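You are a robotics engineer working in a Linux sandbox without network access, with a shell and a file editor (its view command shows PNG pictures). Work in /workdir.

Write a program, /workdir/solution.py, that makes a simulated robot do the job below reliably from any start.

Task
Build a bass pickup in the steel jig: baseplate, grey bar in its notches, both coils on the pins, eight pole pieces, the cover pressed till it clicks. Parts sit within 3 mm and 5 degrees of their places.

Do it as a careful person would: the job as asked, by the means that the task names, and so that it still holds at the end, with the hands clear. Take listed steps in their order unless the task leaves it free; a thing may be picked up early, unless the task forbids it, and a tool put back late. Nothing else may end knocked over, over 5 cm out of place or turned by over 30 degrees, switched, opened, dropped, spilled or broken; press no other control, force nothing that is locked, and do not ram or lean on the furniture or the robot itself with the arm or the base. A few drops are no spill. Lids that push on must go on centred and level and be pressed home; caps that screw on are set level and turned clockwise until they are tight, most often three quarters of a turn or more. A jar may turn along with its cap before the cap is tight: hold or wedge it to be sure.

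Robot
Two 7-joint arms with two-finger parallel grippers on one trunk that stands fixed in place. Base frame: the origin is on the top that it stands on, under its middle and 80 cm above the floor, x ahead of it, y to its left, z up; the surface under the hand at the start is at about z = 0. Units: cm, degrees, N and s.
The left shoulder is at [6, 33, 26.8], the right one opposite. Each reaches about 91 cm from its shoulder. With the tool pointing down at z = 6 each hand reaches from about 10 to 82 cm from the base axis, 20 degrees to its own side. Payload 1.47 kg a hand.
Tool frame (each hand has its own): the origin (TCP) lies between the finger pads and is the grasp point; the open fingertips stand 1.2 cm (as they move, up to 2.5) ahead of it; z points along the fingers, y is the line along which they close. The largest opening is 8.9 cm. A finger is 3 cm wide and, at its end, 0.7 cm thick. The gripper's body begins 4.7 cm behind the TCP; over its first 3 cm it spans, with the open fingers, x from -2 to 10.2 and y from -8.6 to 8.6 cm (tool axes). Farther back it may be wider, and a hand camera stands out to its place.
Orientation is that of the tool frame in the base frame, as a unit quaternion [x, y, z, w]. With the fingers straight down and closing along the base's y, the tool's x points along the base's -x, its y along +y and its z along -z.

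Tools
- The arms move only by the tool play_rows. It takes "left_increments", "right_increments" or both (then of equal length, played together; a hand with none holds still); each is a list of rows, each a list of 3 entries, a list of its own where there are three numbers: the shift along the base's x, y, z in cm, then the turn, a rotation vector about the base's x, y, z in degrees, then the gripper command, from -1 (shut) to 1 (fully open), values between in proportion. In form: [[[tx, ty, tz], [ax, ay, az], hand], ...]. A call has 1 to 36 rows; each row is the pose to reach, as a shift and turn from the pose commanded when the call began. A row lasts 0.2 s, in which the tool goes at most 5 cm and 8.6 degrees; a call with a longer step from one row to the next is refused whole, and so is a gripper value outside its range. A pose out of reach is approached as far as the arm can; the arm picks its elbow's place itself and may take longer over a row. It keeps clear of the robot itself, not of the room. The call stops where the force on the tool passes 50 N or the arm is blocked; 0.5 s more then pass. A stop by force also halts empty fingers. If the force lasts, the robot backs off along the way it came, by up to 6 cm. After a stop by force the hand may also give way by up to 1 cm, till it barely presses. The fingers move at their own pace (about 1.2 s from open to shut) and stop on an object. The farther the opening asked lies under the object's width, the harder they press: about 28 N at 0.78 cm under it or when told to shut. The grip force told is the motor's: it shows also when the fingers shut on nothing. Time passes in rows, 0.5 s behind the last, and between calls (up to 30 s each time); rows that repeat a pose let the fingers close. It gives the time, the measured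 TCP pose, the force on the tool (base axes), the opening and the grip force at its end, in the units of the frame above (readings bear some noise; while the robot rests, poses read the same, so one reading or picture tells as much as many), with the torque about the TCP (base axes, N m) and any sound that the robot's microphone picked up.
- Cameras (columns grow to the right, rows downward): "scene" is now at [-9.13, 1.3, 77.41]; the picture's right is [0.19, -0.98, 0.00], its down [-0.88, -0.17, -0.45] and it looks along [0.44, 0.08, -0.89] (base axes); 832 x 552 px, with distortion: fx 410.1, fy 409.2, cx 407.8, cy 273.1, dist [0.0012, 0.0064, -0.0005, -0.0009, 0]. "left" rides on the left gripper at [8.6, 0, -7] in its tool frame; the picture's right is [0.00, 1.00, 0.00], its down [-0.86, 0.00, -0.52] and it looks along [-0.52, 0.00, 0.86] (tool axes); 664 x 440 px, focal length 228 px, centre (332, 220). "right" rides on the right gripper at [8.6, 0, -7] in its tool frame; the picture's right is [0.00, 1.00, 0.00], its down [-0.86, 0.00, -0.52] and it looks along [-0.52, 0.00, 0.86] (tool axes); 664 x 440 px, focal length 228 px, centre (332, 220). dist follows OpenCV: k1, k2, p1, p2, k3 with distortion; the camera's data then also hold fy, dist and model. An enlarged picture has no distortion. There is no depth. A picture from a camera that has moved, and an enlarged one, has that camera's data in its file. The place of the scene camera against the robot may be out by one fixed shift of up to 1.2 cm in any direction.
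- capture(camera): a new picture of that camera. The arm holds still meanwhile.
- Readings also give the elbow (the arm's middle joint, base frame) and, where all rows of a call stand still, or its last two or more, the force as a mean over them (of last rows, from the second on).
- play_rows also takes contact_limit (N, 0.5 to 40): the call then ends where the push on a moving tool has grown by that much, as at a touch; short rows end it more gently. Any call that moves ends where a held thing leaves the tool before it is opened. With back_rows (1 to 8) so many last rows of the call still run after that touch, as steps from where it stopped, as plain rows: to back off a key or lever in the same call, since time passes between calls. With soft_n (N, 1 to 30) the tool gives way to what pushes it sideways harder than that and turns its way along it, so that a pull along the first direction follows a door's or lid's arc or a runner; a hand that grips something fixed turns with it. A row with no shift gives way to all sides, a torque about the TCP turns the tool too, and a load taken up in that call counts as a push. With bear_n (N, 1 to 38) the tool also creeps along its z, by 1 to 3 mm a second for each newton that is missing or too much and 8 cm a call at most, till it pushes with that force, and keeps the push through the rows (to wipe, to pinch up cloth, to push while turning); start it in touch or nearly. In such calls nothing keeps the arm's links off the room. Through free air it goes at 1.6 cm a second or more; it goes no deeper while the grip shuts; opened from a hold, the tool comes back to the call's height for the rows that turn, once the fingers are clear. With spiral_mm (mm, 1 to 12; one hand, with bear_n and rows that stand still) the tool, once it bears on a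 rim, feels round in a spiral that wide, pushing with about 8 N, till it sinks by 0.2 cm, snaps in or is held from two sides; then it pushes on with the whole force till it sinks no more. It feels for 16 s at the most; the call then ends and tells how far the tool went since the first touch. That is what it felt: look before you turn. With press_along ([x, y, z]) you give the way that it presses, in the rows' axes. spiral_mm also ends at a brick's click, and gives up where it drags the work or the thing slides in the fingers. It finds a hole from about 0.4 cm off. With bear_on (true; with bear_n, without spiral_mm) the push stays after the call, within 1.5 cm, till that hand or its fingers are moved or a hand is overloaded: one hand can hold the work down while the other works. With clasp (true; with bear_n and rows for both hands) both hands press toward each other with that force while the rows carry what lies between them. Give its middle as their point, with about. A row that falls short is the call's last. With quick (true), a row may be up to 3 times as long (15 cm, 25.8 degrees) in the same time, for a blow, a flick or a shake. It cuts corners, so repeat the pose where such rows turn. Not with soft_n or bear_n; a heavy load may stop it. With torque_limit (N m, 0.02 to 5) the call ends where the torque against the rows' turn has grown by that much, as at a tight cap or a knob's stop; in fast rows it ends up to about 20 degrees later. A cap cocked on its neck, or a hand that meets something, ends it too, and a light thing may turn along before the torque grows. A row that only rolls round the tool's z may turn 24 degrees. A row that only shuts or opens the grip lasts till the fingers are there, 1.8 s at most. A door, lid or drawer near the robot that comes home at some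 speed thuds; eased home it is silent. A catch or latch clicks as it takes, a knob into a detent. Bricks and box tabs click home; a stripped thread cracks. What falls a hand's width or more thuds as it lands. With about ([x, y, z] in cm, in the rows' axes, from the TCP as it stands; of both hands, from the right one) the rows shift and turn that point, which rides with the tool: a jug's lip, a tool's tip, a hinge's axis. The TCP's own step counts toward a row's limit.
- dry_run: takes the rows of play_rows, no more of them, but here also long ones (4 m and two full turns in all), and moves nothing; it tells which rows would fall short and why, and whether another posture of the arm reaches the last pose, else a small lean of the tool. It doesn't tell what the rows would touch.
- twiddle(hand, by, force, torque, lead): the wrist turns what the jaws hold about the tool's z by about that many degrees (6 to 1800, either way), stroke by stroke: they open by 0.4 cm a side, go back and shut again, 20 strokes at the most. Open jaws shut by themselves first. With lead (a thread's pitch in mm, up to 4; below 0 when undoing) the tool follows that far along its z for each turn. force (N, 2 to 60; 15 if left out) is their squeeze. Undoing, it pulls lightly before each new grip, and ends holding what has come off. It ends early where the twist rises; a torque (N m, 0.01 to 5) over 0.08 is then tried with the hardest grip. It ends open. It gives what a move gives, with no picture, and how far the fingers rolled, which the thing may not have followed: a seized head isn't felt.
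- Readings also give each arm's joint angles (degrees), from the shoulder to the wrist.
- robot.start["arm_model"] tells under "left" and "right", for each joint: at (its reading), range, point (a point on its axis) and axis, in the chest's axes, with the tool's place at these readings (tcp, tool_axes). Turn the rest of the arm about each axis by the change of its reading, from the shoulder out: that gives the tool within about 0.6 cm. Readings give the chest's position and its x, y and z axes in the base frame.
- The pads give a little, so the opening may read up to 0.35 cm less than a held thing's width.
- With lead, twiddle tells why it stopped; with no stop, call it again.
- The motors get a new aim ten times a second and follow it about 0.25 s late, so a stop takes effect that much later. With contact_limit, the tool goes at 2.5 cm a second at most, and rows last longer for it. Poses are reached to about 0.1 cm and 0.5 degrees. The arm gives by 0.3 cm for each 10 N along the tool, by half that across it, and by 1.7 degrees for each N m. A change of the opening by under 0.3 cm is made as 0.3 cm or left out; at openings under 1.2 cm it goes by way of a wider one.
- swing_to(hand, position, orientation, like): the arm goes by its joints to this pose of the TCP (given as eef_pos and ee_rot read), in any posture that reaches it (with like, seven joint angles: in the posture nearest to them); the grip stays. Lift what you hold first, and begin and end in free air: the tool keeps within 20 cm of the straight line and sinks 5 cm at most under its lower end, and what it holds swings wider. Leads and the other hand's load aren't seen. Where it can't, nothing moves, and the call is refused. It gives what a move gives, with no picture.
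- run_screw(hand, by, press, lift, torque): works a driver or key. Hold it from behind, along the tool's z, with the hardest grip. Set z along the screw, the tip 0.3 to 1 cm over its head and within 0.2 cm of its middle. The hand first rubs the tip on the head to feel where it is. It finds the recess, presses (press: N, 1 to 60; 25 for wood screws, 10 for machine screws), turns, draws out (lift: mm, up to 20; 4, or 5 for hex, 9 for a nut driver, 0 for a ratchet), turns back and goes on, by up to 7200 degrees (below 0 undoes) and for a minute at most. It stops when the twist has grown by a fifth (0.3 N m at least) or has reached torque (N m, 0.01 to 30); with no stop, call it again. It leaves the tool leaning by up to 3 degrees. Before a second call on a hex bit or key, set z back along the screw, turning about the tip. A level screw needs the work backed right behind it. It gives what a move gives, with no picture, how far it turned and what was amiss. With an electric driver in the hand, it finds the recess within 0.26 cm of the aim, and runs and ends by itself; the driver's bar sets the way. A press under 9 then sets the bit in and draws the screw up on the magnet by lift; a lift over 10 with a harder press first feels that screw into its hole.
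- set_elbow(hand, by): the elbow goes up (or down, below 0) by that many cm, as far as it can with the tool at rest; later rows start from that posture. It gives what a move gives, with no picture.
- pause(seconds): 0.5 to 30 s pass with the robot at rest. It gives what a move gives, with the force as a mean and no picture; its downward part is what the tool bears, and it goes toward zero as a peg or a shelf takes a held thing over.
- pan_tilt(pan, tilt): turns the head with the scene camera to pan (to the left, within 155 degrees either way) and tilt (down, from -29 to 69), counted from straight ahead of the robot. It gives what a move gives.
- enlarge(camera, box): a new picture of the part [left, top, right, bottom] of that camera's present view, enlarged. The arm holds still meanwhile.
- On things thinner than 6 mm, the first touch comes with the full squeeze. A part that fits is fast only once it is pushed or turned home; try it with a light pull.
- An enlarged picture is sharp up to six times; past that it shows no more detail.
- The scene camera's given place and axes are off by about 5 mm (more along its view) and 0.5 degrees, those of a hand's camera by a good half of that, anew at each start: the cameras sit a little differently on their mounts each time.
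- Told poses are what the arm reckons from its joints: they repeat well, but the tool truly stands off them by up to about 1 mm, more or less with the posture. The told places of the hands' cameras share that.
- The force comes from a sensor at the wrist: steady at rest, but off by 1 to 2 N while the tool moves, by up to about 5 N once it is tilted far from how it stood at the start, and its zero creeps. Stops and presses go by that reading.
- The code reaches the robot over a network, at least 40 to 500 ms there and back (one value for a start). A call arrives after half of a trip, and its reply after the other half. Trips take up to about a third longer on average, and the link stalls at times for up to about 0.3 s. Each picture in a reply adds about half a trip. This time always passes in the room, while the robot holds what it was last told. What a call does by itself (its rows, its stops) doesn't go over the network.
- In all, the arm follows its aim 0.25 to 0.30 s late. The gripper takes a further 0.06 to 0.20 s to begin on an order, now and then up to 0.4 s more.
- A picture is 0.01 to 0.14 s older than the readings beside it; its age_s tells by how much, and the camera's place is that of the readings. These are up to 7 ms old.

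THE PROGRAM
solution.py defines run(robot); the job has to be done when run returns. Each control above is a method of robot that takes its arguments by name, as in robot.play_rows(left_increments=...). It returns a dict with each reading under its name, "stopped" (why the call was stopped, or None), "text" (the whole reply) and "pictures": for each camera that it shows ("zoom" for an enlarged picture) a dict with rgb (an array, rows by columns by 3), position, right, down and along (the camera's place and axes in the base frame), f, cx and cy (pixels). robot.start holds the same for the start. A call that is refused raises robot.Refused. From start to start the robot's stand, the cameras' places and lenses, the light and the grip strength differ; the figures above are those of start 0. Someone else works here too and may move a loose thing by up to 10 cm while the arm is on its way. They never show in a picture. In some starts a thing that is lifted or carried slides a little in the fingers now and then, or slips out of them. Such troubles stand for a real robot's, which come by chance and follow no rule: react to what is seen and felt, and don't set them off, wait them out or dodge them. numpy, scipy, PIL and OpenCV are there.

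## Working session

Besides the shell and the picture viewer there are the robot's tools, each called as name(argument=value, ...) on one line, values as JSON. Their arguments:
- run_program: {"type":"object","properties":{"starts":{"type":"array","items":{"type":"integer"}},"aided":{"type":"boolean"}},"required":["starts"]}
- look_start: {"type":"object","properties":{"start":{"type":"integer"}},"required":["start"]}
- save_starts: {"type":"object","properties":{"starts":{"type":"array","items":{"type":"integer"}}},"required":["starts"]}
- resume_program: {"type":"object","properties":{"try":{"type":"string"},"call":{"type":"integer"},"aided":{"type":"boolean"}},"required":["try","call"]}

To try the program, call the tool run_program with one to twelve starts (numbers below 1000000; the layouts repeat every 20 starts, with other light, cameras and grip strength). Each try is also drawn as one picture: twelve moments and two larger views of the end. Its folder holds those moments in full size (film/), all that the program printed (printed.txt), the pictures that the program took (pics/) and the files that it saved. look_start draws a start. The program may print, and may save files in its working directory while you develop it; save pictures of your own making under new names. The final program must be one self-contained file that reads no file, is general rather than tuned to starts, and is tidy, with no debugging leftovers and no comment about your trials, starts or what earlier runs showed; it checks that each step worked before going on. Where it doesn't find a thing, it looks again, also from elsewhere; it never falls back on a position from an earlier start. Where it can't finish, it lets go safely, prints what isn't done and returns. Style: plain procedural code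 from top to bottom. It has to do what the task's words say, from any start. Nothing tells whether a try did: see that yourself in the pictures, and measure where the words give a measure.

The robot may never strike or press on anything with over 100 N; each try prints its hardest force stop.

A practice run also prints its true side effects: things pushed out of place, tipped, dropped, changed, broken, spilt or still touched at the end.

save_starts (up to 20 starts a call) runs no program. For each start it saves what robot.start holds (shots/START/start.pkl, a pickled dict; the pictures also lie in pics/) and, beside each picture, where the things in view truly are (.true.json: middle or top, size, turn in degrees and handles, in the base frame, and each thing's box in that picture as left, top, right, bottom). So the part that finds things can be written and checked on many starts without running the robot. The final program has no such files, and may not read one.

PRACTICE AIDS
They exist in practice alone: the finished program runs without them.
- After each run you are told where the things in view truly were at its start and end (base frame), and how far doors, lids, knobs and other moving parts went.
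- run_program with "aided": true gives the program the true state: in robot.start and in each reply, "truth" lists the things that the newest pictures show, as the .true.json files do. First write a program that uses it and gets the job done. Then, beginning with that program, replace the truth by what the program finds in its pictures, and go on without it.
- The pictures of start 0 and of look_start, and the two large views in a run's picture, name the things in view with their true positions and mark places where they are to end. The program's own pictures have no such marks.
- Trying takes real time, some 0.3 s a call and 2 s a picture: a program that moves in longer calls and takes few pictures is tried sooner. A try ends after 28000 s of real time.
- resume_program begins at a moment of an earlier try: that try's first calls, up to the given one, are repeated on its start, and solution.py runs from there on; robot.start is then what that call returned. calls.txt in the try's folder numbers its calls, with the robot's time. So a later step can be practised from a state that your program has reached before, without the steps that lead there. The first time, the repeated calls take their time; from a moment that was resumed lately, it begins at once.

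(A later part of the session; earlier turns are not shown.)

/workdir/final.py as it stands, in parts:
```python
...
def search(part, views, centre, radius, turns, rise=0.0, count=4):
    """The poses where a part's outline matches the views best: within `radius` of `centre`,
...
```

```bash
cd /workdir; cat src/e_find.py
```

```text
# ---------------------------------------------------------------- finding things

LEVEL_SLACK = (0.3, 0.3, 0.5, 0.2, 0.2, 3)
RESTING_SLACK = (0.3, 0.3, 0.01, 0.05, 0.05, 3)
# How far a dropped part may lean on something, about its length and about its width.
LEANS = {"baseplate": (24, 30), "bar": (12, 30), "bar on edge": (12, 30), "coil": (24, 30), "cover": (24, 30),
         "pole piece": (24, 24), "fallen pole piece": (0, 36)}


def best_fit(part, guesses, views, slack, reach, screens=()):
    return max((fit(part, guess, views, slack, reach, screens) for guess in guesses), key=lambda found: found[1])


def colour_at(views, pose, points, average=np.median):
    return average([sample(view["rgb"], project(view, place_points(pose, points))) for view in views], axis=(0, 1))


def overlook(cell, centre, radius):
    """Views of what lies within `radius` of `centre`, from three places above it."""
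    views, height = [], max(centre[2, 3], cell.bench) + 8 + 0.9 * radius
    for shift in ((-2, 0), (2, -5), (6, 0)):
        outward = centre[:2, 3] + shift - SHOULDER[:2, 3]
        place = SHOULDER[:2, 3] + unit(outward) * np.clip(np.linalg.norm(outward), NEAREST + 2, FARTHEST - 8)
        travel(cell, level((*place, height), 90) @ DOWN, WIDE_OPEN)
        views.append(photograph(cell, level(centre[:3, 3], 0), (2 * radius, 2 * radius, 2.2)))
    return views


def spot_jig(cell):
    """Roughly where the jig stands, as seen from the head."""
    for pan in (0, 25, -25):
        centre = np.array((30 * np.cos(np.radians(pan)), 30 * np.sin(np.radians(pan)) + 4, 1.5))
        command(cell, "pan_tilt", pan=pan, tilt=63)
        whole = make_view(command(cell, "capture", camera="scene")["pictures"]["scene"])
        box = zoom_box(whole, corners_of(pose_of(centre), (30, 50, 3)))
        views = [make_view(command(cell, "enlarge", camera="scene", box=box)["pictures"]["zoom"])]
        pose, support = best_fit(JIG, search(JIG, views, centre, 18, turned(range(0, 180, 3))), views, LEVEL_SLACK, 0.4)
        if support > 0.6:
            return facing(flat(pose))
    raise Stuck("the jig is not in sight")


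def measure_jig(cell, rough):
    """See the jig from all sides and feel its height; that also calibrates the hand camera."""
    views, poses = [], []
    for height, turn, side in ((17, 0, 0), (9.5, -90, 0), (10, 0, -7), (10, 0, 7), (9.5, 90, 0), (9.5, 180, 0), (13, 90, 0)):
        radius = 1.5 if views else 4
        travel(cell, rough @ level((0, side, height), turn) @ DOWN, WIDE_OPEN)
        view = photograph(cell, moved(rough, z=1), JIG["size"] + (radius, radius, -1))
        guesses = search(JIG, [view], rough[:3, 3], radius, turned(yaw_of(rough) + np.array([-2, 0, 2])))
        pose, support = best_fit(JIG, guesses, [view], (0.3, 0.3, 0.4, 0.7, 0.7, 1), 0.3)
        if support > 0.6:
            views.append(view)
            poses.append(pose)
            rough = level(np.mean([pose[:3, 3] for pose in poses], axis=0), yaw_of(pose))
    if len(views) < 5:
        raise Stuck("the jig can't be measured")
    on_rim = moved(rough, z=2.2 + fingertip(6.6)) @ DOWN
    travel(cell, moved(on_rim, z=1.5), 6.6)
    if move(cell, moved(on_rim, z=-1.5), step=0.1, contact_limit=2.5):
        raise Stuck("the jig can't be felt where it is seen")
    cell.bench = cell.tool[2, 3] - fingertip(cell.width) - 2.21
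    move(cell, at_height(cell.tool, cell.bench + 10))
    cell.mount, pose = calibrate(JIG, views, poses, cell.bench)
    cell.jig = flat(pose)
    cell.plate = moved(cell.jig, z=1.86)
    cell.grey = colour_at(views, pose, [(x, y, 2.2) for x in (-6, 6) for y in (-3, 0, 3)])


def follow_jig(cell):
    """Find the jig again after it has been moved."""
    views = overlook(cell, cell.jig, 14)
    guesses = search(JIG, views, cell.jig[:3, 3], 12, turned(yaw_of(cell.jig) + np.arange(-30, 31, 3)))
    jig, support = best_fit(JIG, guesses, views, RESTING_SLACK, 0.3)
    if support < 0.55:
        raise Stuck("the jig is gone")
    cell.jig, cell.plate = flat(jig), flat(jig) @ inverse(cell.jig) @ cell.plate


def built_things(cell):
    return [(JIG, cell.jig), *((step.part, cell.plate @ step.place) for step in cell.done)]


def built_solids(cell):
    return [box for thing in built_things(cell) for box in solids_of(*thing)]


def middle_of(part, pose):
    return solids_of(part, pose)[0][0][:3, 3]


def is_taken(cell, part, pose):
    """Whether a part at this pose would be one that is known already, or lie where none can:
    inside another thing, in the foot of an arm or under the table."""
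    middle, things = middle_of(part, pose), [*cell.loose, *cell.others, *built_things(cell)]
    known = any(other is part and np.linalg.norm(middle - middle_of(other, place)) < 0.8
                for other, place in [*things, *cell.mistaken])
    inside = any(np.all(np.abs(place_points(inverse(box), middle)) < half + (0.2, 0.2, 0.05))
                 for thing in things for box, half in solids_of(*thing))
    return known or inside or np.hypot(middle[0] - SHOULDER[0, 3], abs(middle[1]) - SHOULDER[1, 3]) < 10 or middle[2] < -0.3


def is_genuine(cell, part, pose, views):
    """Tell a part from its look-alikes: the cover from a finished pickup by its empty holes, and steel by its colour."""
    def patch(xs, ys, z):
        return colour_at(views, pose, list(product(xs, ys, [z])), np.mean if part is FALLEN_POLE else np.median) / cell.grey

    if part is COVER and apart(pose, cell.jig) > 4:
        return patch(HOLES, (-ROW, ROW), 2.2).sum() < 1.3 * patch(HOLES, (-2.3, 0, 2.3), 2.2).sum()
    if part is FALLEN_POLE:
        along, across = np.linspace(-0.8, 0.8, 5), np.linspace(-0.25, 0.25, 7)
        red, _, blue = patch(along, across, 0.85)
        around = [patch(along, [side * 0.95], 0.5)[2] for side in (-1, 1)] + [patch([end * 1.5], across, 0.85)[2] for end in (-1, 1)]
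        return red < 1.3 * blue and min(patch([x], across, 0.85)[2] for x in (-0.7, 0, 0.7)) > 1.15 * max(around)
    if part is POLE:
        red, _, blue = patch((-0.24, 0, 0.24), (-0.19, 0, 0.19), 2.2)
        return blue > 0.65 if tilt_of(pose) > 10 else blue > 0.9 and red < 1.2 * blue    # leaning, it mirrors the room
    if part is BAR or part is BAR_ON_EDGE:
        colours = [patch([x], (-0.1, 0, 0.1), part["size"][2]) for x in (-3, -1.5, 0, 1.5, 3)]
        return all(red < 1.15 * blue and blue < 1.35 for red, _, blue in colours)
    return True


def leans_of(part):
    roll, pitch = LEANS[part["name"]]
    return list(product(range(-roll, roll + 1, 12), range(-pitch, pitch + 1, 6)))


def leaning_slack(part):
    return (0.3, 0.3, 0.4, *(0.1 + np.array(LEANS[part["name"]]) / 5), 3)


def shows(part, pose, support, views, clearly):
    """Whether at least the share `clearly` of a part's edges is there, and some on each of its sides."""
    return support > clearly and weakest_side(part, pose, views) > clearly - 0.33


def sightings(cell, part, views, centre, radius, rise, clearly, leaning=False):
    """Poses where the views suggest a part that isn't known yet, the best first."""
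    yaws = [90] if part is POLE else range(0, 180, 10 if part is FALLEN_POLE else 5 if leaning else 4)
    turns = turned(yaws, leans_of(part)) if leaning else turned(yaws)
    if part is BAR or part is BAR_ON_EDGE:    # any straight edge looks a little like the bar
        guesses = search(part, views, centre, radius, turns, rise, 400)
        guesses = [guess for guess in guesses if not is_taken(cell, part, guess) and is_genuine(cell, part, guess, views)][:15]
    else:
        guesses = search(part, views, centre, radius, turns, rise, 40 if part is POLE or part is FALLEN_POLE else 15)
        guesses = [guess for guess in guesses if not is_taken(cell, part, guess)]
    if part is FALLEN_POLE:    # from afar, its edges are too faint to be measured
        return guesses
    found = [fit(part, guess, views, leaning_slack(part) if leaning else LEVEL_SLACK, 0.25, built_solids(cell)) for guess in guesses]
    return [pose for pose, support in sorted(found, key=lambda one: -one[1]) if shows(part, pose, support, views, clearly)]


def settled(cell, pose):
    """A pose with the little tilt and height taken out that a part lying flat on the bench can't have."""
    pose = flat(pose) if tilt_of(pose) < 1.5 else pose
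    return at_height(flat(pose), cell.bench) if abs(pose[2, 3] - cell.bench) < 0.25 and tilt_of(pose) < 8 else pose


def take_stock(cell):
    """Find the parts on both sides of the jig. Where the flat ones lie, there will be room later."""
    for end in (-19, 19):
        centre = cell.jig @ pose_of((end, 0, 0))
        views = overlook(cell, centre, 14)
        for part in (COVER, PLATE, COIL, BAR, POLE):
            for pose in sightings(cell, part, views, centre[:3, 3], 14, 0.3 if part is POLE else 0.9, 0.65):
                if is_taken(cell, part, pose):
                    continue
                if not is_genuine(cell, part, pose, views):
                    cell.others += [(part, pose)] if part is COVER else []
                elif part is not POLE or abs(pose[2, 3] - cell.bench) < 0.33:
                    cell.loose.append((part, settled(cell, pose)))
    cell.spots = [at_height(flat(pose), cell.bench) for part, pose in cell.loose if part is PLATE or part is COIL]


def confirm(cell, part, guess):
    """Look at a sighting from close by. Returns the part's pose, or None if it is no such part."""
    views = overlook(cell, guess, part["size"][0] / 2 + 1.5)
    turns = turned(yaw_of(guess) + np.array([-10, 0, 10] if part is FALLEN_POLE else [0]), leans_of(part))
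    guesses = search(part, views, guess[:3, 3] - (0, 0, 1.5), 1.5, turns, 3)
    pose, support = best_fit(part, [guess, *guesses], views, leaning_slack(part), 0.2, built_solids(cell))
    clear = shows(part, pose, support, views, 0.55 if part is FALLEN_POLE else 0.75 if part is POLE else 0.62)
    if clear and is_genuine(cell, part, pose, views) and not is_taken(cell, part, pose):
        return settled(cell, pose)
    cell.mistaken.append((part, guess))
    return None


def search_area(cell, kinds, area, thorough):
    """Look for a part that isn't on the list in one area, at any height, and list it. Returns whether there is one."""
    keep_posture(cell)
    area = at_height(area, cell.bench)
    views = overlook(cell, area, 11)
    for (leaning, radius), part in product(((False, 11), (True, 7))[:1 + thorough], kinds):
        for guess in sightings(cell, part, views, area[:3, 3] - (0, 0, 1.7), radius, 7, 0.5, leaning):
            if not is_taken(cell, part, guess) and is_genuine(cell, part, guess, views):
                pose = confirm(cell, part, guess)
                if pose is not None:
                    cell.loose.append((part, pose))
                    return True
    return False


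def choose_part(cell, kind, needed, lost_at):
    """Take a loose part of a kind off the list: a missing one if it can be found, else the nearest to the jig."""
    kinds = [FALLEN_POLE, POLE] if kind is POLE else [BAR, BAR_ON_EDGE] if kind is BAR else [kind]
    listed = [k for k, (part, _) in enumerate(cell.loose) if any(part is one for one in kinds)]
    if not listed or (len(listed) < needed and lost_at is not None):
        near = cell.jig if lost_at is None else lost_at
        for xs, ys, close in (((0, 18, -14), (0, -20, 20, -38, 38), 12), ((-6, 6), (-8, 8, -22, 22), 40)):
            areas = sorted((moved(cell.jig, x, y) for x in xs for y in ys), key=lambda area: apart(area, near))
            if any(search_area(cell, kinds, area, apart(area, near) < close) for area in [near, *areas]):
                return cell.loose.pop()
            cell.mistaken = []
    if not listed:
        raise Stuck(f"no {kind['name']} can be found")
    return cell.loose.pop(min(listed, key=lambda k: apart(cell.loose[k][1], cell.jig)))
```

```bash
cd /workdir; cat src/f_job.py; cat src/z_dev.py src/y_drop.py src/y_cfg.py
```

```text
# ---------------------------------------------------------------- the steps of the job

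def step_of(name, part, place, depth, entry, enough, aside=0.0):
    """`place` is the part's seat on the baseplate. The fingertips reach `depth` under the part's top. Aimed amiss,
    it lands `entry` above its seat, and till there it keeps `aside`; it may be let go once it is down to `enough`."""
    return SimpleNamespace(name=name, part=part, place=pose_of(place), depth=depth, entry=entry, enough=enough, aside=aside)


POLE_STEPS = [step_of(f"pole piece {n + 1}", POLE, (x, y, 0.4), 0.9, 1.85, 1.5)
              for n, (x, y) in enumerate(product(HOLES, (-ROW, ROW)))]
STEPS = [step_of("baseplate", PLATE, (0, 0, 0), 1.76, 0.35, 0.5),
         step_of("bar", BAR, (0, 0, 0.4), 0.47, 0.57, 0.28),
         step_of("first coil", COIL, (0, -ROW, 0.99), 0.9, 0.82, 0.4),
         step_of("second coil", COIL, (0, ROW, 0.99), 0.42, 0.82, 0.62, aside=0.25),
         *POLE_STEPS,
         step_of("cover", COVER, (0, 0, 0.4), 1.7, 1.85, 0.35)]
SETBACKS = 12    # how often one step may go wrong


def is_done(cell, step):
    return any(step is other for other in cell.done)


def look_at(cell, part, pose, radius):
    """The pose of a part that should lie within `radius` of `pose`, or None if it doesn't."""
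    views = [photograph(cell, pose, part["size"] + (2 * radius, 2 * radius, 0))]
    turns = [turn @ moved(pose, *-pose[:3, 3]) for turn in turned([0] if part is POLE else range(-8, 9, 4))]
    guesses = [pose, *search(part, views, pose[:3, 3], radius, turns, count=2)]
    seen, support = best_fit(part, guesses, views, RESTING_SLACK, 0.2, built_solids(cell))
    return seen if support > 0.55 else None


def ways_to_grip(cell, part, pose):
    """Grips to try in turn where something is in the fingers' way: how far from the part's middle, the hand
    turned and pitched by how much, and the least depth at which it holds. Pitched, the fingers' corners grip."""
    if part is FALLEN_POLE:
        square = [yaw_of(cell.jig) - yaw_of(pose) + turn for turn in (0, 90)]
        return [(-1.4, 0, -3, 0.55), (1.4, 0, 0, 0.55),
                *product((1.1, -1.1), square, [0], [0.5]), *product((0.15, 0.65, -0.35), square, [35], [0.7])]
    if part is POLE:
        return list(product((0, 0.9, -0.9), (0, 90), [0], [0.4]))
    if part is PLATE:
        return [(0, 0, 0, 1.55), (3.8, 0, 0, 1.1), (-3.8, 0, 0, 1.1)]
    return [(share * part["size"][0], 0, 0, 0.7 if part is COVER else 0.26) for share in (0, -0.25, 0.25, -0.4, 0.4)]


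def grasp_of(part, pose, along, turn, depth, folded):
    """The part's frame turned to suit the hand, and where the fingertips go.
    They lean sideways with the part, and half as much lengthways."""
    frame = facing(pose @ level((0, 0, 0), turn), folded)
    lean = difference(inverse(flat(frame)) @ frame, np.eye(4))[1] * (1, 0.5, 0)
    return frame, level(place_points(frame, (along, 0, part["size"][2] - depth)), yaw_of(frame)) @ pose_of(turn=lean)


def pick(cell, part, expected, depth):
    """Grip a loose part. Returns its pose in the tool's frame, or None if it isn't there or can't be gripped."""
    folded = apart(expected, SHOULDER) < NEAREST
    above = pose_of((0, 0, max(4, cell.bench + 5 - expected[2, 3] - part["size"][2]) + depth))
    travel(cell, grasp_of(part, expected, 0, 0, depth - 2.5, folded)[1] @ above @ DOWN, part["size"][1] + 0.9, folded)
    pose = look_at(cell, part, expected, 1.0)
    for play, (along, turn, pitch, least) in product((0.9, 0.45), ways_to_grip(cell, part, expected)):
        if pose is None:
            break
        width = np.abs(level((0, 0, 0), turn)[1, :2]) @ part["size"][:2]
        frame, tips = grasp_of(part, pose, along, turn, depth, folded)
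        hand = pose_of(turn=(0, pitch, 0)) @ pose_of((-1.5 * (pitch > 0), 0, fingertip(width))) @ DOWN
        travel(cell, tips @ above @ hand, width + play, folded)
        grasp = tips @ hand
        if not move(cell, grasp, step=0.3, contact_limit=3):
            move(cell, moved(cell.tool, z=fingertip(width) - fingertip(cell.width) + 0.08))
        short, aside = cell.tool[2, 3] - grasp[2, 3], apart(cell.tool, grasp)
        seen = look_at(cell, part, pose, 0.5)
        if seen is not None and apart(seen, pose) < 0.4 and short < depth - least and aside < 0.3:
            set_fingers(cell, part["size"][1] - 1.6)
            if not part["size"][1] - (0.9 if part is PLATE and along else 0.2) < cell.width < 1.05 * width + 0.15:
                break
            cell.held, cell.gripped = part, cell.width
            twist = np.eye(4) if part is POLE or not turn else inverse(frame) @ pose
            grip = inverse(cell.tool @ DOWN) @ seen @ inverse(pose) @ frame
            return DOWN @ pose_of(grip[:3, 3] * (1, 0, 1), (0, difference(grip, np.eye(4))[1][1], 0)) @ twist
        pose = seen if seen is not None or short < depth else pose
    cell.mistaken += [] if pose is None else [(part, pose)]
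    return let_go(cell)


def carry(cell, grip, goal):
    """Lift the held part clear of its neighbours and bring it to `goal`."""
    lowest, hand = corners_of(cell.tool @ grip, cell.held["size"])[:, 2].min(), goal @ inverse(grip)
    height = max(cell.tool[2, 3] + max(1.5, cell.bench + 3.4 - lowest), hand[2, 3])
    lifted = move(cell, at_height(cell.tool, height), step=1.2)
    if not (lifted and move(cell, at_height(hand, height), hand, hand, step=2) and apart(cell.tool, hand) < 1):
        raise Stuck(f"the {cell.held['name']} can't be carried")


def measure_grip(cell, part, grip):
    """The held part's pose in the tool's frame, which changes if it slides; None if it isn't seen."""
    expected = cell.tool @ grip
    view = photograph(cell, moved(expected, z=-0.4), part["size"] + (1.5, 1.5, 0.4))
    slack = (0.04, 0.04, 0.1, 1, 2, 0.1) if part is WHOLE_POLE else (0.15, 0.05, 0.1, 0.5, 2, 0.3)
    pose, support = best_fit(part, [expected @ pose_of((x, 0, 0)) for x in (0, -0.1, 0.1)], [view], slack, 0.12)
    if support < 0.7:
        top = pose_of((0, 0, part["size"][2]))
        guesses = [moved(expected, z=-slide) @ top @ pose_of(turn=(0, tip, 0)) @ inverse(top)
                   for slide in np.arange(0, 1, 0.15) for tip in range(-18, 19, 6)]
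        pose, support = best_fit(part, [pose, *guesses], [view], slack, 0.15)
    return inverse(cell.tool) @ pose if support > 0.5 else None


def room_round(cell, part, spot):
    """How far a part at this spot is from each of the loose ones."""
    outline = place_points(spot, part["edges"][:, :3])[:, :2]
    return np.array([cdist(outline, place_points(pose, other["edges"][:, :3])[:, :2]).min() for other, pose in cell.loose])


def tip_over(cell, pose):
    """Push over the bar that lies on edge at this pose, with the shut fingers. Returns where it then lies."""
    def beside(y, z):
        return facing(pose, cell.folded) @ pose_of((0, y, z + fingertip(0))) @ DOWN

    travel(cell, beside(-1.7, 4), 0, cell.folded)
    if move(cell, beside(-1.7, 0.85), step=0.3, contact_limit=3):
        move(cell, beside(-1.0, 0.85), beside(-0.3, 1.1), step=0.1, contact_limit=4)
    let_go(cell)
    return facing(pose, cell.folded) @ pose_of((0, 0.95, 0))


def set_aside(cell, grip):
    """Put the held part down where another has left room, to take it up afresh."""
    part = cell.held
    spots = [spot for spot in cell.spots if apart(spot, SHOULDER) > NEAREST + 1 and all(room_round(cell, part, spot) > 2.4)]
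    if not spots:
        raise Stuck(f"there is no room to put the {part['name']} down")
    if cell.folded and all(apart(cell.tool, spot) > 20 for spot in spots):
        change_posture(cell)
    spots = [spot @ level((0, 0, 0), turn) for spot in spots for turn in range(0, 360, 90 if part is FALLEN_POLE else 180)]
    spot = max(spots, key=lambda spot: np.cos(np.radians(yaw_of(spot @ inverse(grip) @ DOWN) - POSTURES[cell.folded]["yaw"] - 10)))
    carry(cell, grip, moved(spot, z=3.4 if cell.folded else 5.2))
    move(cell, moved(spot, z=-0.5) @ inverse(grip), step=0.2, contact_limit=3)
    pose = at_height(flat(cell.tool @ grip), cell.bench)
    let_go(cell)
    cell.loose.append((BAR, tip_over(cell, pose)) if part is BAR_ON_EDGE else (part, pose))


def lower_into(cell, step, seat, grip):
    """Lower the held part into its seat, feeling round for it if it lands on a rim. Returns whether it went in."""
    goal = seat @ inverse(grip)
    approach = [seat @ pose_of((0, step.aside, step.entry + height)) @ inverse(grip) for height in (0.9, 0.25)]
    if move(cell, *approach, step=0.25, contact_limit=4):
        move(cell, at_height(goal, cell.tool[2, 3]), moved(goal, z=-0.3), step=0.1, contact_limit=6)
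    if step.enough < cell.tool[2, 3] - goal[2, 3] < step.entry + 0.3:
        command(cell, "play_rows", left_increments=rows_of([cell.tool] * 2, cell.tool, cell.opening),
                bear_n=8, spiral_mm=3, press_along=[0, 0, -1])
    return cell.tool[2, 3] - goal[2, 3] < step.enough and apart(cell.tool, goal) < 0.4


def put_in(cell, step, grip):
    """Bring the held part over its seat, see how it sits in the fingers, and lower it in.
    A fallen pole piece is stood up by turning the hand on its side."""
    part, seat, upright = WHOLE_POLE if step.part is POLE else step.part, cell.plate @ step.place, np.eye(4)
    if cell.held is FALLEN_POLE:
        outward = seat[:2, 3] - SHOULDER[:2, 3]
        seat, upright = level(seat[:3, 3], np.degrees(np.arctan2(outward[1], outward[0])) + 50), STOOD_UP
        carry(cell, grip, level(moved(seat, z=4)[:3, 3], 90))
        carry(cell, grip, moved(seat, z=6))
    for _ in range(2):
        carry(cell, grip, moved(seat, z=step.entry + 1.3) @ inverse(upright))
        seen = measure_grip(cell, part, grip @ upright)
        if seen is None:
            break
        grip = seen @ inverse(upright)
        if tilt_of(cell.tool @ seen) > 6:
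            break
        if lower_into(cell, step, seat, seen):
            if part is COVER:
                move(cell, moved(cell.tool, z=-1.3), step=0.1, contact_limit=30)
            return let_go(cell)
    return set_aside(cell, grip)


def press_cover(cell):
    """Press on both margins of the cover with the fingertips."""
    on_top = cell.plate @ pose_of((0, 0, 2.6 + fingertip(3.9))) @ DOWN
    travel(cell, moved(on_top, z=1.5), 3.9)
    move(cell, moved(on_top, z=-1.5), step=0.1, contact_limit=36)
    let_go(cell)


def inspect(cell, steps):
    """Measure the jig and what it holds anew, and note which of these steps' parts are in their seats."""
    stack = joined([(step.part, step.place) for step in STEPS if is_done(cell, step) or step is steps[0]])
    keep_posture(cell)
    for _ in range(2):
        views = []
        for side in (-3.5, 3.5):
            travel(cell, cell.jig @ pose_of((2.5, side, 10)) @ DOWN, cell.opening)
            views.append(photograph(cell, moved(cell.jig, z=2), (14.8, 9.2, 2)))
        jig, support = fit(JIG, cell.jig, views, RESTING_SLACK, 0.25, solids_of(stack, cell.plate))
        if support > 0.55:
            break
        follow_jig(cell)
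    else:
        jig = cell.jig
    plate = at_height(flat(jig @ inverse(cell.jig) @ cell.plate), cell.plate[2, 3])
    cell.jig = at_height(flat(jig), cell.bench)
    guesses = [plate @ pose_of((x, 0, 0)) for x in (0, -0.12, 0.12)]
    seen, support = best_fit(stack, guesses, views, (0.1, 0.1, 0.02, 0.05, 0.05, 1), 0.12, solids_of(JIG, cell.jig))
    cell.plate = flat(seen) if support > 0.5 and apart(seen, cell.jig) < 0.3 else plate
    cell.done = [step for step in cell.done if not any(step is other for other in steps)]
    for step in steps:
        if is_seated(cell, step, views):
            cell.done.append(step)


def sits_at(pose, seat):
    shift, turn = difference(facing(pose), seat)
    return np.abs(shift).max() < 0.2 and np.linalg.norm(turn) < 2.5


def is_seated(cell, step, views):
    seat = cell.plate @ step.place
    slack = (0.06, 0.06, 0.15, 0.5, 0.5, 0.1) if step.part is POLE else (0.1, 0.1, 0.15, 1, 1, 1)
    seen, support = fit(step.part, seat, views, slack, 0.15, built_solids(cell))
    if step.part is POLE:
        top, coil = (colour_at(views, seat, [(r * np.cos(a), r * np.sin(a), z) for a in range(12)])
                     for r, z in ((0.25, 2.2), (0.8, 1.85)))
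        support *= top[2] > 1.15 * coil[2]
    return support > (0.6 if step.part is POLE else 0.7) and sits_at(seen, seat)


def fit_part(cell, step, part, pose):
    """One attempt to take a loose part to its seat, or else to take a neighbour that hems it in out of the way.
    Returns where the part that was handled is, if that is not known for sure."""
    try:
        grip = pick(cell, part, pose, step.depth)
        room = room_round(cell, part, pose)
        if grip is None and any(room < 3) and look_at(cell, part, pose, 0.8) is not None:
            cell.loose.append((part, pose))
            part, pose = cell.loose.pop(room.argmin())
            grip = pick(cell, part, pose, min(0.9, part["size"][2] - 0.1))
            if grip is not None and not (part is step.part is POLE):
                return set_aside(cell, grip)
        if grip is None:
            return pose
        awkward = part is BAR_ON_EDGE or (part is FALLEN_POLE and (grip[0, 3] > -1.25 or grip[0, 0] > -0.99))
        if cell.folded or awkward or tilt_of(cell.tool @ grip) > 5:
            return set_aside(cell, grip)
        put_in(cell, step, grip)
    except Slipped:
        let_go(cell)
    return cell.tool


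def build(cell):
    lost_at, setbacks = None, 0
    while len(cell.done) < len(STEPS):
        step, *later = [step for step in STEPS if not is_done(cell, step)]
        part, pose = choose_part(cell, step.part, 1 + sum(other.part is step.part for other in later), lost_at)
        cell.clicked = cell.clicked and step.part is COVER
        if part is step.part and sits_at(pose, cell.plate @ step.place):
            cell.done.append(step)
        else:
            lost_at = fit_part(cell, step, part, pose)
            if apart(cell.tool, cell.jig) < 9:
                inspect(cell, [step, *(other for other in POLE_STEPS if step.part is POLE and other is not step)])
        if is_done(cell, step):
            lost_at, setbacks, cell.mistaken = None, 0, []
        elif (setbacks := setbacks + 1) > SETBACKS:
            raise Stuck(f"the {step.name} doesn't go into its place")
    for _ in range(2):
        if not cell.clicked:
            press_cover(cell)
    if not cell.clicked:
        cell.done.pop()
        raise Stuck("the cover doesn't click")


def new_cell(robot, tool, lens):
    """All that is known of the robot and the work."""
    return SimpleNamespace(robot=robot, tool=tool, lens=lens, seat=inverse(tool) @ lens["told"], mount=np.eye(4),
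                           joints=robot.start["left_joint angles"], folded=False, width=WIDE_OPEN, opening=WIDE_OPEN,
                           held=None, gripped=0.0, clicked=False,
                           bench=0.0, grey=None, jig=None, plate=None,
                           done=[], loose=[], others=[], mistaken=[], spots=[])


def run(robot):
    cell = new_cell(robot, hand_pose(robot.start, "left"), make_view(robot.start["pictures"]["left"]))
    try:
        rough = spot_jig(cell)
        right = hand_pose(robot.start, "right")
        parked = right.copy()
        parked[:3, 3] = (44, rough[1, 3] - 30, 55)
        command(cell, "play_rows", right_increments=rows_of(path_through(right, [parked], 4.5), right, WIDE_OPEN))
        swing(cell, (*rough[:2, 3], 28), folded=False)
        measure_jig(cell, rough)
        take_stock(cell)
        build(cell)
        print("The pickup is built and its cover has clicked.")
    except (Stuck, robot.Refused) as reason:
        print(f"Stopped: {reason}. Not done:", ", ".join(step.name for step in STEPS if not is_done(cell, step)))
    if cell.held:
        cell.held = None
        move(cell, at_height(cell.tool, 0), step=0.25, contact_limit=3)
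        let_go(cell)
    move(cell, at_height(cell.tool, max(cell.tool[2, 3], cell.bench + 22)))


# ================= DEV ONLY
import sys as _sys, pickle as _pickle, time as _time, traceback as _tb
_D = dict(n=0, t=0, F=None, truth=None, cell=None, ev=[], sup={})
def _log(*a):
    if _D['F'] is None: _D['F'] = open('log.txt', 'w')
    print(f"{_D['t']:.0f}", *a, file=_D['F'], flush=True)
def _p(T): return '(%.2f %.2f %.2f y%.1f t%.1f)' % (*T[:3, 3], yaw_of(T), tilt_of(T)) if T is not None else 'None'
def _who(k=2):
    f = _sys._getframe(k); o = []
    while f and len(o) < 2:
        n = f.f_code.co_name
        if not n.startswith(('_', '<')) and n not in ('move', 'command', 'best_fit', 'photograph', 'fit'): o.append(n)
        f = f.f_back
    return '<'.join(o)
_command, _photograph, _fit, _best_fit, _confirm, _inspect, _run, _genuine, _lower, _choose = command, photograph, fit, best_fit, confirm, inspect, run, is_genuine, lower_into, choose_part
def command(cell, control, **a):
    _D['cell'] = cell
    if 'spiral_mm' in a: _D['spiral'] = cell.tool
    t0 = _time.time()
    try: r = _command(cell, control, **a)
    except Slipped:
        _log('SLIPPED', _who(), _p(cell.tool)); _D['ev'].append('slip@%d' % _D['t']); raise
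    k = control[:4] + ('C' if 'contact_limit' in a else ''); _D.setdefault('real', {}); _D['real'][k] = _D['real'].get(k, 0) + _time.time() - t0
    _D['t'] = r.get('t', _D['t']); _D['truth'] = r.get('truth'); _D['r'] = r
    if control == 'enlarge': _D['pic'] = r['pictures']['zoom']
    if 'left_eef_pos' in r:
        _log('   .', _who(), control if control != 'play_rows' else '', _p(cell.tool @ DOWN), 'w', cell.width, 'F', r['left_wrist_force'], (r['stopped'] or '')[15:60].replace('(left hand): the ', ''), [l for l in r['text'].splitlines() if 'heard' in l] or '', np.round(r['left_joint angles']).astype(int).tolist())
    return r
def photograph(cell, pose, size):
    v = _photograph(cell, pose, size); _D['n'] += 1; v['n'] = _D['n']; who = _who()
    _log('PIC', _D['n'], who)
    if _D['truth'] and who.startswith('overlook<search') and _D.get('tt') != str(_D['truth'])[:2000] and _D['n'] % 3 == 0:
        T = _D['truth']; T = T['things'] if isinstance(T, dict) else T
        _log('  truth', [(t['name'].split()[-1], *np.round(t['centre'], 1).tolist(), t.get('yaw')) for t in T if t['name'].split()[-1] in _D['kind'].split()])
    pic = {**_D['pic'], 'rgb': cv2.imencode('.jpg', np.asarray(_D['pic']['rgb'], np.uint8), [1, 97, cv2.IMWRITE_JPEG_SAMPLING_FACTOR, cv2.IMWRITE_JPEG_SAMPLING_FACTOR_444])[1]}
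    _pickle.dump(dict(pic=pic, tool=cell.tool, width=cell.width, mount=cell.mount, pose=pose, size=size, who=who, truth=_D['truth'], bench=cell.bench, grey=cell.grey, held=cell.held and cell.held['name'],
                      spots=cell.spots, jig=cell.jig, plate=cell.plate, done=[s.name for s in cell.done], loose=[(p['name'], T) for p, T in cell.loose], ignored=[(p['name'], T) for p, T in cell.others]), open('p%03d.pkl' % _D['n'], 'wb'))
    return v
def fit(part, guess, views, slack, reach=0.15, screens=()):
    p, s = _fit(part, guess, views, slack, reach, screens); who = _who()
    if not _D.get('quiet') and not who.startswith('sightings'):
        d, a = difference(p, guess); _log('  fit', who, part['name'], '%.2f' % s, _p(p), 'd', np.round(d, 2), np.round(a, 1))
    _D.setdefault('sup', {})[tuple(p[:2, 3])] = s; _D['last'] = (p, s)
    return p, s
def best_fit(part, guesses, views, slack, reach, screens=()):
    _D['quiet'] = 1; p, s = _best_fit(part, guesses, views, slack, reach, screens); _D['quiet'] = 0
    d, a = difference(p, guesses[0]); _log('  best', _who(), part['name'], '%.2f' % s, _p(p), 'd', np.round(d, 2), np.round(a, 1))
    return p, s
_weak = weakest_side
def weakest_side(part, pose, views):
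    w = _weak(part, pose, views); _D.setdefault('weak', {})[tuple(pose[:2, 3])] = w; _D['w'] = w; return w
def is_genuine(cell, part, pose, views):
    g = _genuine(cell, part, pose, views); k = tuple(pose[:2, 3])
    if (g or part is not FALLEN_POLE or 'confirm' in _who()) and not _who().startswith('sightings'): _log('  found', part['name'], '%.2f/%.2f' % (_D['sup'].get(k, 0), _D.get('weak', {}).get(k, 0)), _p(pose), 'ok' if g else 'FAKE')
    return g
def confirm(cell, part, guess):
    _D['w'] = -1; p = _confirm(cell, part, guess); _log('CONFIRM', part['name'], 'weak %.2f' % _D['w'], _p(p)); return p
def lower_into(cell, step, seat, grip):
    _D['spiral'] = None; ok = _lower(cell, step, seat, grip); d = ((cell.tool @ grip) - seat)[:3, 3]
    _log('LOWER', step.name, ok, 'off', np.round(d, 2), 'SPIRAL from %s' % np.round((_D['spiral'] @ grip - seat)[:3, 3], 2) if _D['spiral'] is not None else '')
    if _D['spiral'] is not None or not ok: _D['ev'].append(step.name.replace(' piece ', '') + (':spiral' if ok else ':FAIL'))
    return ok
_seated = is_seated
def is_seated(cell, step, views):
    _D['quiet'] = step.part is POLE; ok = _seated(cell, step, views); _D['quiet'] = 0
    if step.part is POLE:
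        top, coil = (colour_at(views, cell.plate @ step.place, [(r * np.cos(a), r * np.sin(a), z) for a in range(12)]) for r, z in ((0.25, 2.2), (0.8, 1.85)))
        _log('  pole', step.name[-1], int(ok), '%.2f' % _D['last'][1], np.round(_D['last'][0][:3, 3] - (cell.plate @ step.place)[:3, 3], 2), 'blue %.2f' % (top[2] / coil[2]), top.astype(int), coil.astype(int))
    return ok
def choose_part(cell, kind, needed, lost_at):
    _D['kind'] = kind['name']
    if lost_at is not None: _D['ev'].append('lost:%s@%d' % (kind['name'], _D['t']))
    r = _choose(cell, kind, needed, lost_at); _log('CHOSE', r[0]['name'], _p(r[1])); return r
def run(robot):
    t0 = _time.time()
    try: _run(robot)
    except Exception: print(_tb.format_exc()[-700:])
    _log('REAL', {k: round(v) for k, v in _D['real'].items()}, 'cpu', round(_time.process_time()))
    print('t', _D['t'], 'real', round(_time.time() - t0), 'pics', _D['n'], ' '.join(_D['ev']))
# dev: induced drops
_carry = carry
_rng = np.random.default_rng(int(_time.time() * 1000) % 100000)
def carry(cell, grip, goal):
    start, hand = cell.tool @ grip, goal @ inverse(grip)
    if apart(start, goal) > 3 and _who().startswith('put_in') and _rng.random() < _DROP.get(cell.held['name'], 0) and _D.get('drops', 0) < _DROP['max']:
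        _D['drops'] = _D.get('drops', 0) + 1
        height = max(cell.tool[2, 3] + max(0, cell.bench + 3.4 - start[2, 3]), hand[2, 3])
        move(cell, at_height(cell.tool, height), step=1.2)
        path = path_through(cell.tool, [at_height(hand, height), hand], 2)
        k = int(_rng.integers(min(len(path) - 1, _DROP.get("first", 0)), max(len(path) - _DROP.get("skip", 0), min(len(path), _DROP.get("first", 0) + 1)))); name = cell.held['name']; w = cell.width; cell.held = None
        rows = rows_of(path[:k + 2], cell.tool, cell.opening)
        for r in rows[k:]: r[2] = 2 * (w + 0.8) / WIDE_OPEN - 1
        cell.opening = w + 0.8
        command(cell, 'play_rows', left_increments=rows)
        _log('DROPPED', name, k, len(path), _p(cell.tool)); _D['ev'].append('DROP:%s@%d' % (name.split()[0], _D['t']))
        raise Slipped
    return _carry(cell, grip, goal)
_DROP = {'pole piece': 0.6, 'max': 4, 'skip': 0, 'first': 1}
```

```bash
cd /workdir; ls runs | tail -20; cat t30.py; cat dv.py | head -50; python - <<'E'
import re,glob,numpy as np
for f in sorted(glob.glob('runs/*03[67]*/log.txt')+glob.glob('runs/*03[67]*/*/log.txt')):
    J=[];W=[]
    for l in open(f):
        m=re.search(r'\[(-?\d+(?:, -?\d+){6})\]\s*$',l)
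        if m and 'inspect' in l: J.append([int(x) for x in m.group(1).split(',')])
    J=np.array(J); print(f,len(J), J.min(0), J.max(0))
E
```

```text
028_start0
028_start13
028_start26
028_start8
029_start27
029_start29
029_start30
030_start27
031_start27
032_start27
033_start27
034_start27
035_start29
036_start31
036_start32
036_start34
037_start33
037_start35
037_start36
037_start37
from dv import *
run='037_start35'; n=int([l for l in open(rdir(run)+'/log.txt') if ' PIC ' in l and int(l.split()[0])<=324][-1].split()[2])
rs=[P(run,k) for k in range(n-2,n+1)]; views=[r['v'] for r in rs]; cell=rs[0]['cell']
pose=level((28.76,-10.18,2.24),86.5)@pose_of(turn=(0,-28,0))
pose,s=best_fit(FALLEN_POLE,[pose,level((28.76,-10.18,2.24),86.5)@pose_of(turn=(0,28,0))],views,leaning_slack(FALLEN_POLE),.2,built_solids(cell)); print(ps(pose),s)
def patch(xs,ys,z): return colour_at(views,pose,list(product(xs,ys,[z])),np.mean)/cell.grey
along, across = np.linspace(-0.8, 0.8, 5), np.linspace(-0.25, 0.25, 7)
print(patch(along,across,.85),[patch([x],across,.85) for x in (-.7,0,.7)])
print([patch(along, [side * 0.95], 0.5) for side in (-1, 1)] + [patch([end * 1.5], across, 0.85) for end in (-1, 1)])
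sheet([draw(v,[]) for v in views]+[draw(v,[(FALLEN_POLE,pose)]) for v in views],3,sc=.9)
import glob,pickle,os,sys,time
for f in ('a_head','b_shapes','c_vision','d_arm','e_find','f_job'): exec(open(f'/workdir/src/{f}.py').read())
PARTS={p['name']:p for p in (JIG,PLATE,BAR,COIL,POLE,COVER,FALLEN_POLE,BAR_ON_EDGE)}
def rundir(s): return sorted(glob.glob(f'/workdir/runs/01[45]_start{s}'))[-1]
def recs(d,tag):
    d=rundir(d) if isinstance(d,int) else '/workdir/runs/'+d
    return [pickle.load(open(f,'rb')) for f in sorted(glob.glob(f'{d}/z*_{tag}.pkl'))]
def tool(r):
    T=pose_of(r['pos']); T[:3,:3]=Rotation.from_quat(r['rot']).as_matrix(); return T
def vw(r,mount=np.eye(4)): return make_view(r['pic'],mount,finger_boxes(tool(r),r['width']))
def tr(r,name,near=None):
    T=r['truth']; T=T['things'] if isinstance(T,dict) else T
    c=[t for t in T if t['name'].endswith(name)]
    if near is None: near=np.array(r['pos'])-[0,0,2]
    return min(c,key=lambda t:np.linalg.norm(np.array(t['centre'])[:len(near)]-near)) if c else None
def rdir(run): return sorted(glob.glob(f'/workdir/runs/*{run}'))[-1]
def P(run,n):
    r=pickle.load(open(f'{rdir(run)}/p{n:03d}.pkl','rb')); r['pic']['rgb']=cv2.imdecode(r['pic']['rgb'],1); r['n']=n
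    r['v']=make_view(r['pic'],r['mount'],finger_boxes(r['tool'],r['width']))
    r['done']=[s for s in STEPS if s.name in r.get('done',[])]
    for k in('loose','ignored'): r[k]=[(PARTS[a],b) for a,b in r[k]]
    r['cell']=SimpleNamespace(**{k:r.get(k) for k in('jig','plate','done','loose','ignored','bench','grey','tool')},held=PARTS.get(r['held']),others=r['ignored'],mistaken=[])
    return r
def pics(run,who=''):
    return [int(l.split()[2]) for l in open(rdir(run)+'/log.txt') if ' PIC ' in l and who in l]
def draw(view,items,scale=1):
    im=cv2.resize(view['rgb'].astype(np.uint8)[:,:,::-1],None,fx=scale,fy=scale,interpolation=cv2.INTER_CUBIC).copy()
    for it in items:
        part,pose=it[:2]
        P,_=visible_edges(part,pose,view,it[2] if len(it)>2 else ())
        if len(P):
          for u in (project(view,place_points(pose,P))+.5)*scale-.5: cv2.circle(im,(int(round(u[0]*16)),int(round(u[1]*16))),12,(0,255,0),-1,cv2.LINE_AA,4)
    return im
def sheet(ims,cols,out='/workdir/v/a.png',sc=1):
    ims=[cv2.resize(i,(int(664*sc),int(440*sc)),interpolation=cv2.INTER_AREA) for i in ims]
    while len(ims)%cols: ims.append(np.zeros_like(ims[0]))
    cv2.imwrite(out,np.vstack([np.hstack(ims[i:i+cols]) for i in range(0,len(ims),cols)]))
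def ps(T): return '(%.2f %.2f %.2f y%.1f t%.1f)' % (*T[:3, 3], yaw_of(T), tilt_of(T))
np.set_printoptions(precision=3,suppress=True,linewidth=160)
runs/036_start31/log.txt 28 [ 11 -12  12 138   0  42 -40] [ 43  -1  47 147  13  44 -33]
runs/036_start32/log.txt 32 [ 11 -39 -20 158 -12  43 -66] [ 54 -21  25 168  20  50 -40]
runs/036_start34/log.txt 38 [  5 -40 -20 158 -11  43 -69] [ 54 -21  32 168  26  51 -40]
runs/037_start33/log.txt 26 [ 16 -11  11 138   0  42 -40] [ 44  -1  39 147  10  43 -33]
runs/037_start35/log.txt 30 [ 17 -11  10 138   0  42 -40] [ 45  -1  37 147  10  43 -32]
runs/037_start36/log.txt 14 [ 22 -10  12 138   1  42 -40] [ 43  -1  33 147   8  43 -33]
runs/037_start37/log.txt 28 [ 18 -11  13 138   0  42 -40] [ 42  -1  36 147   9  43 -33]
```

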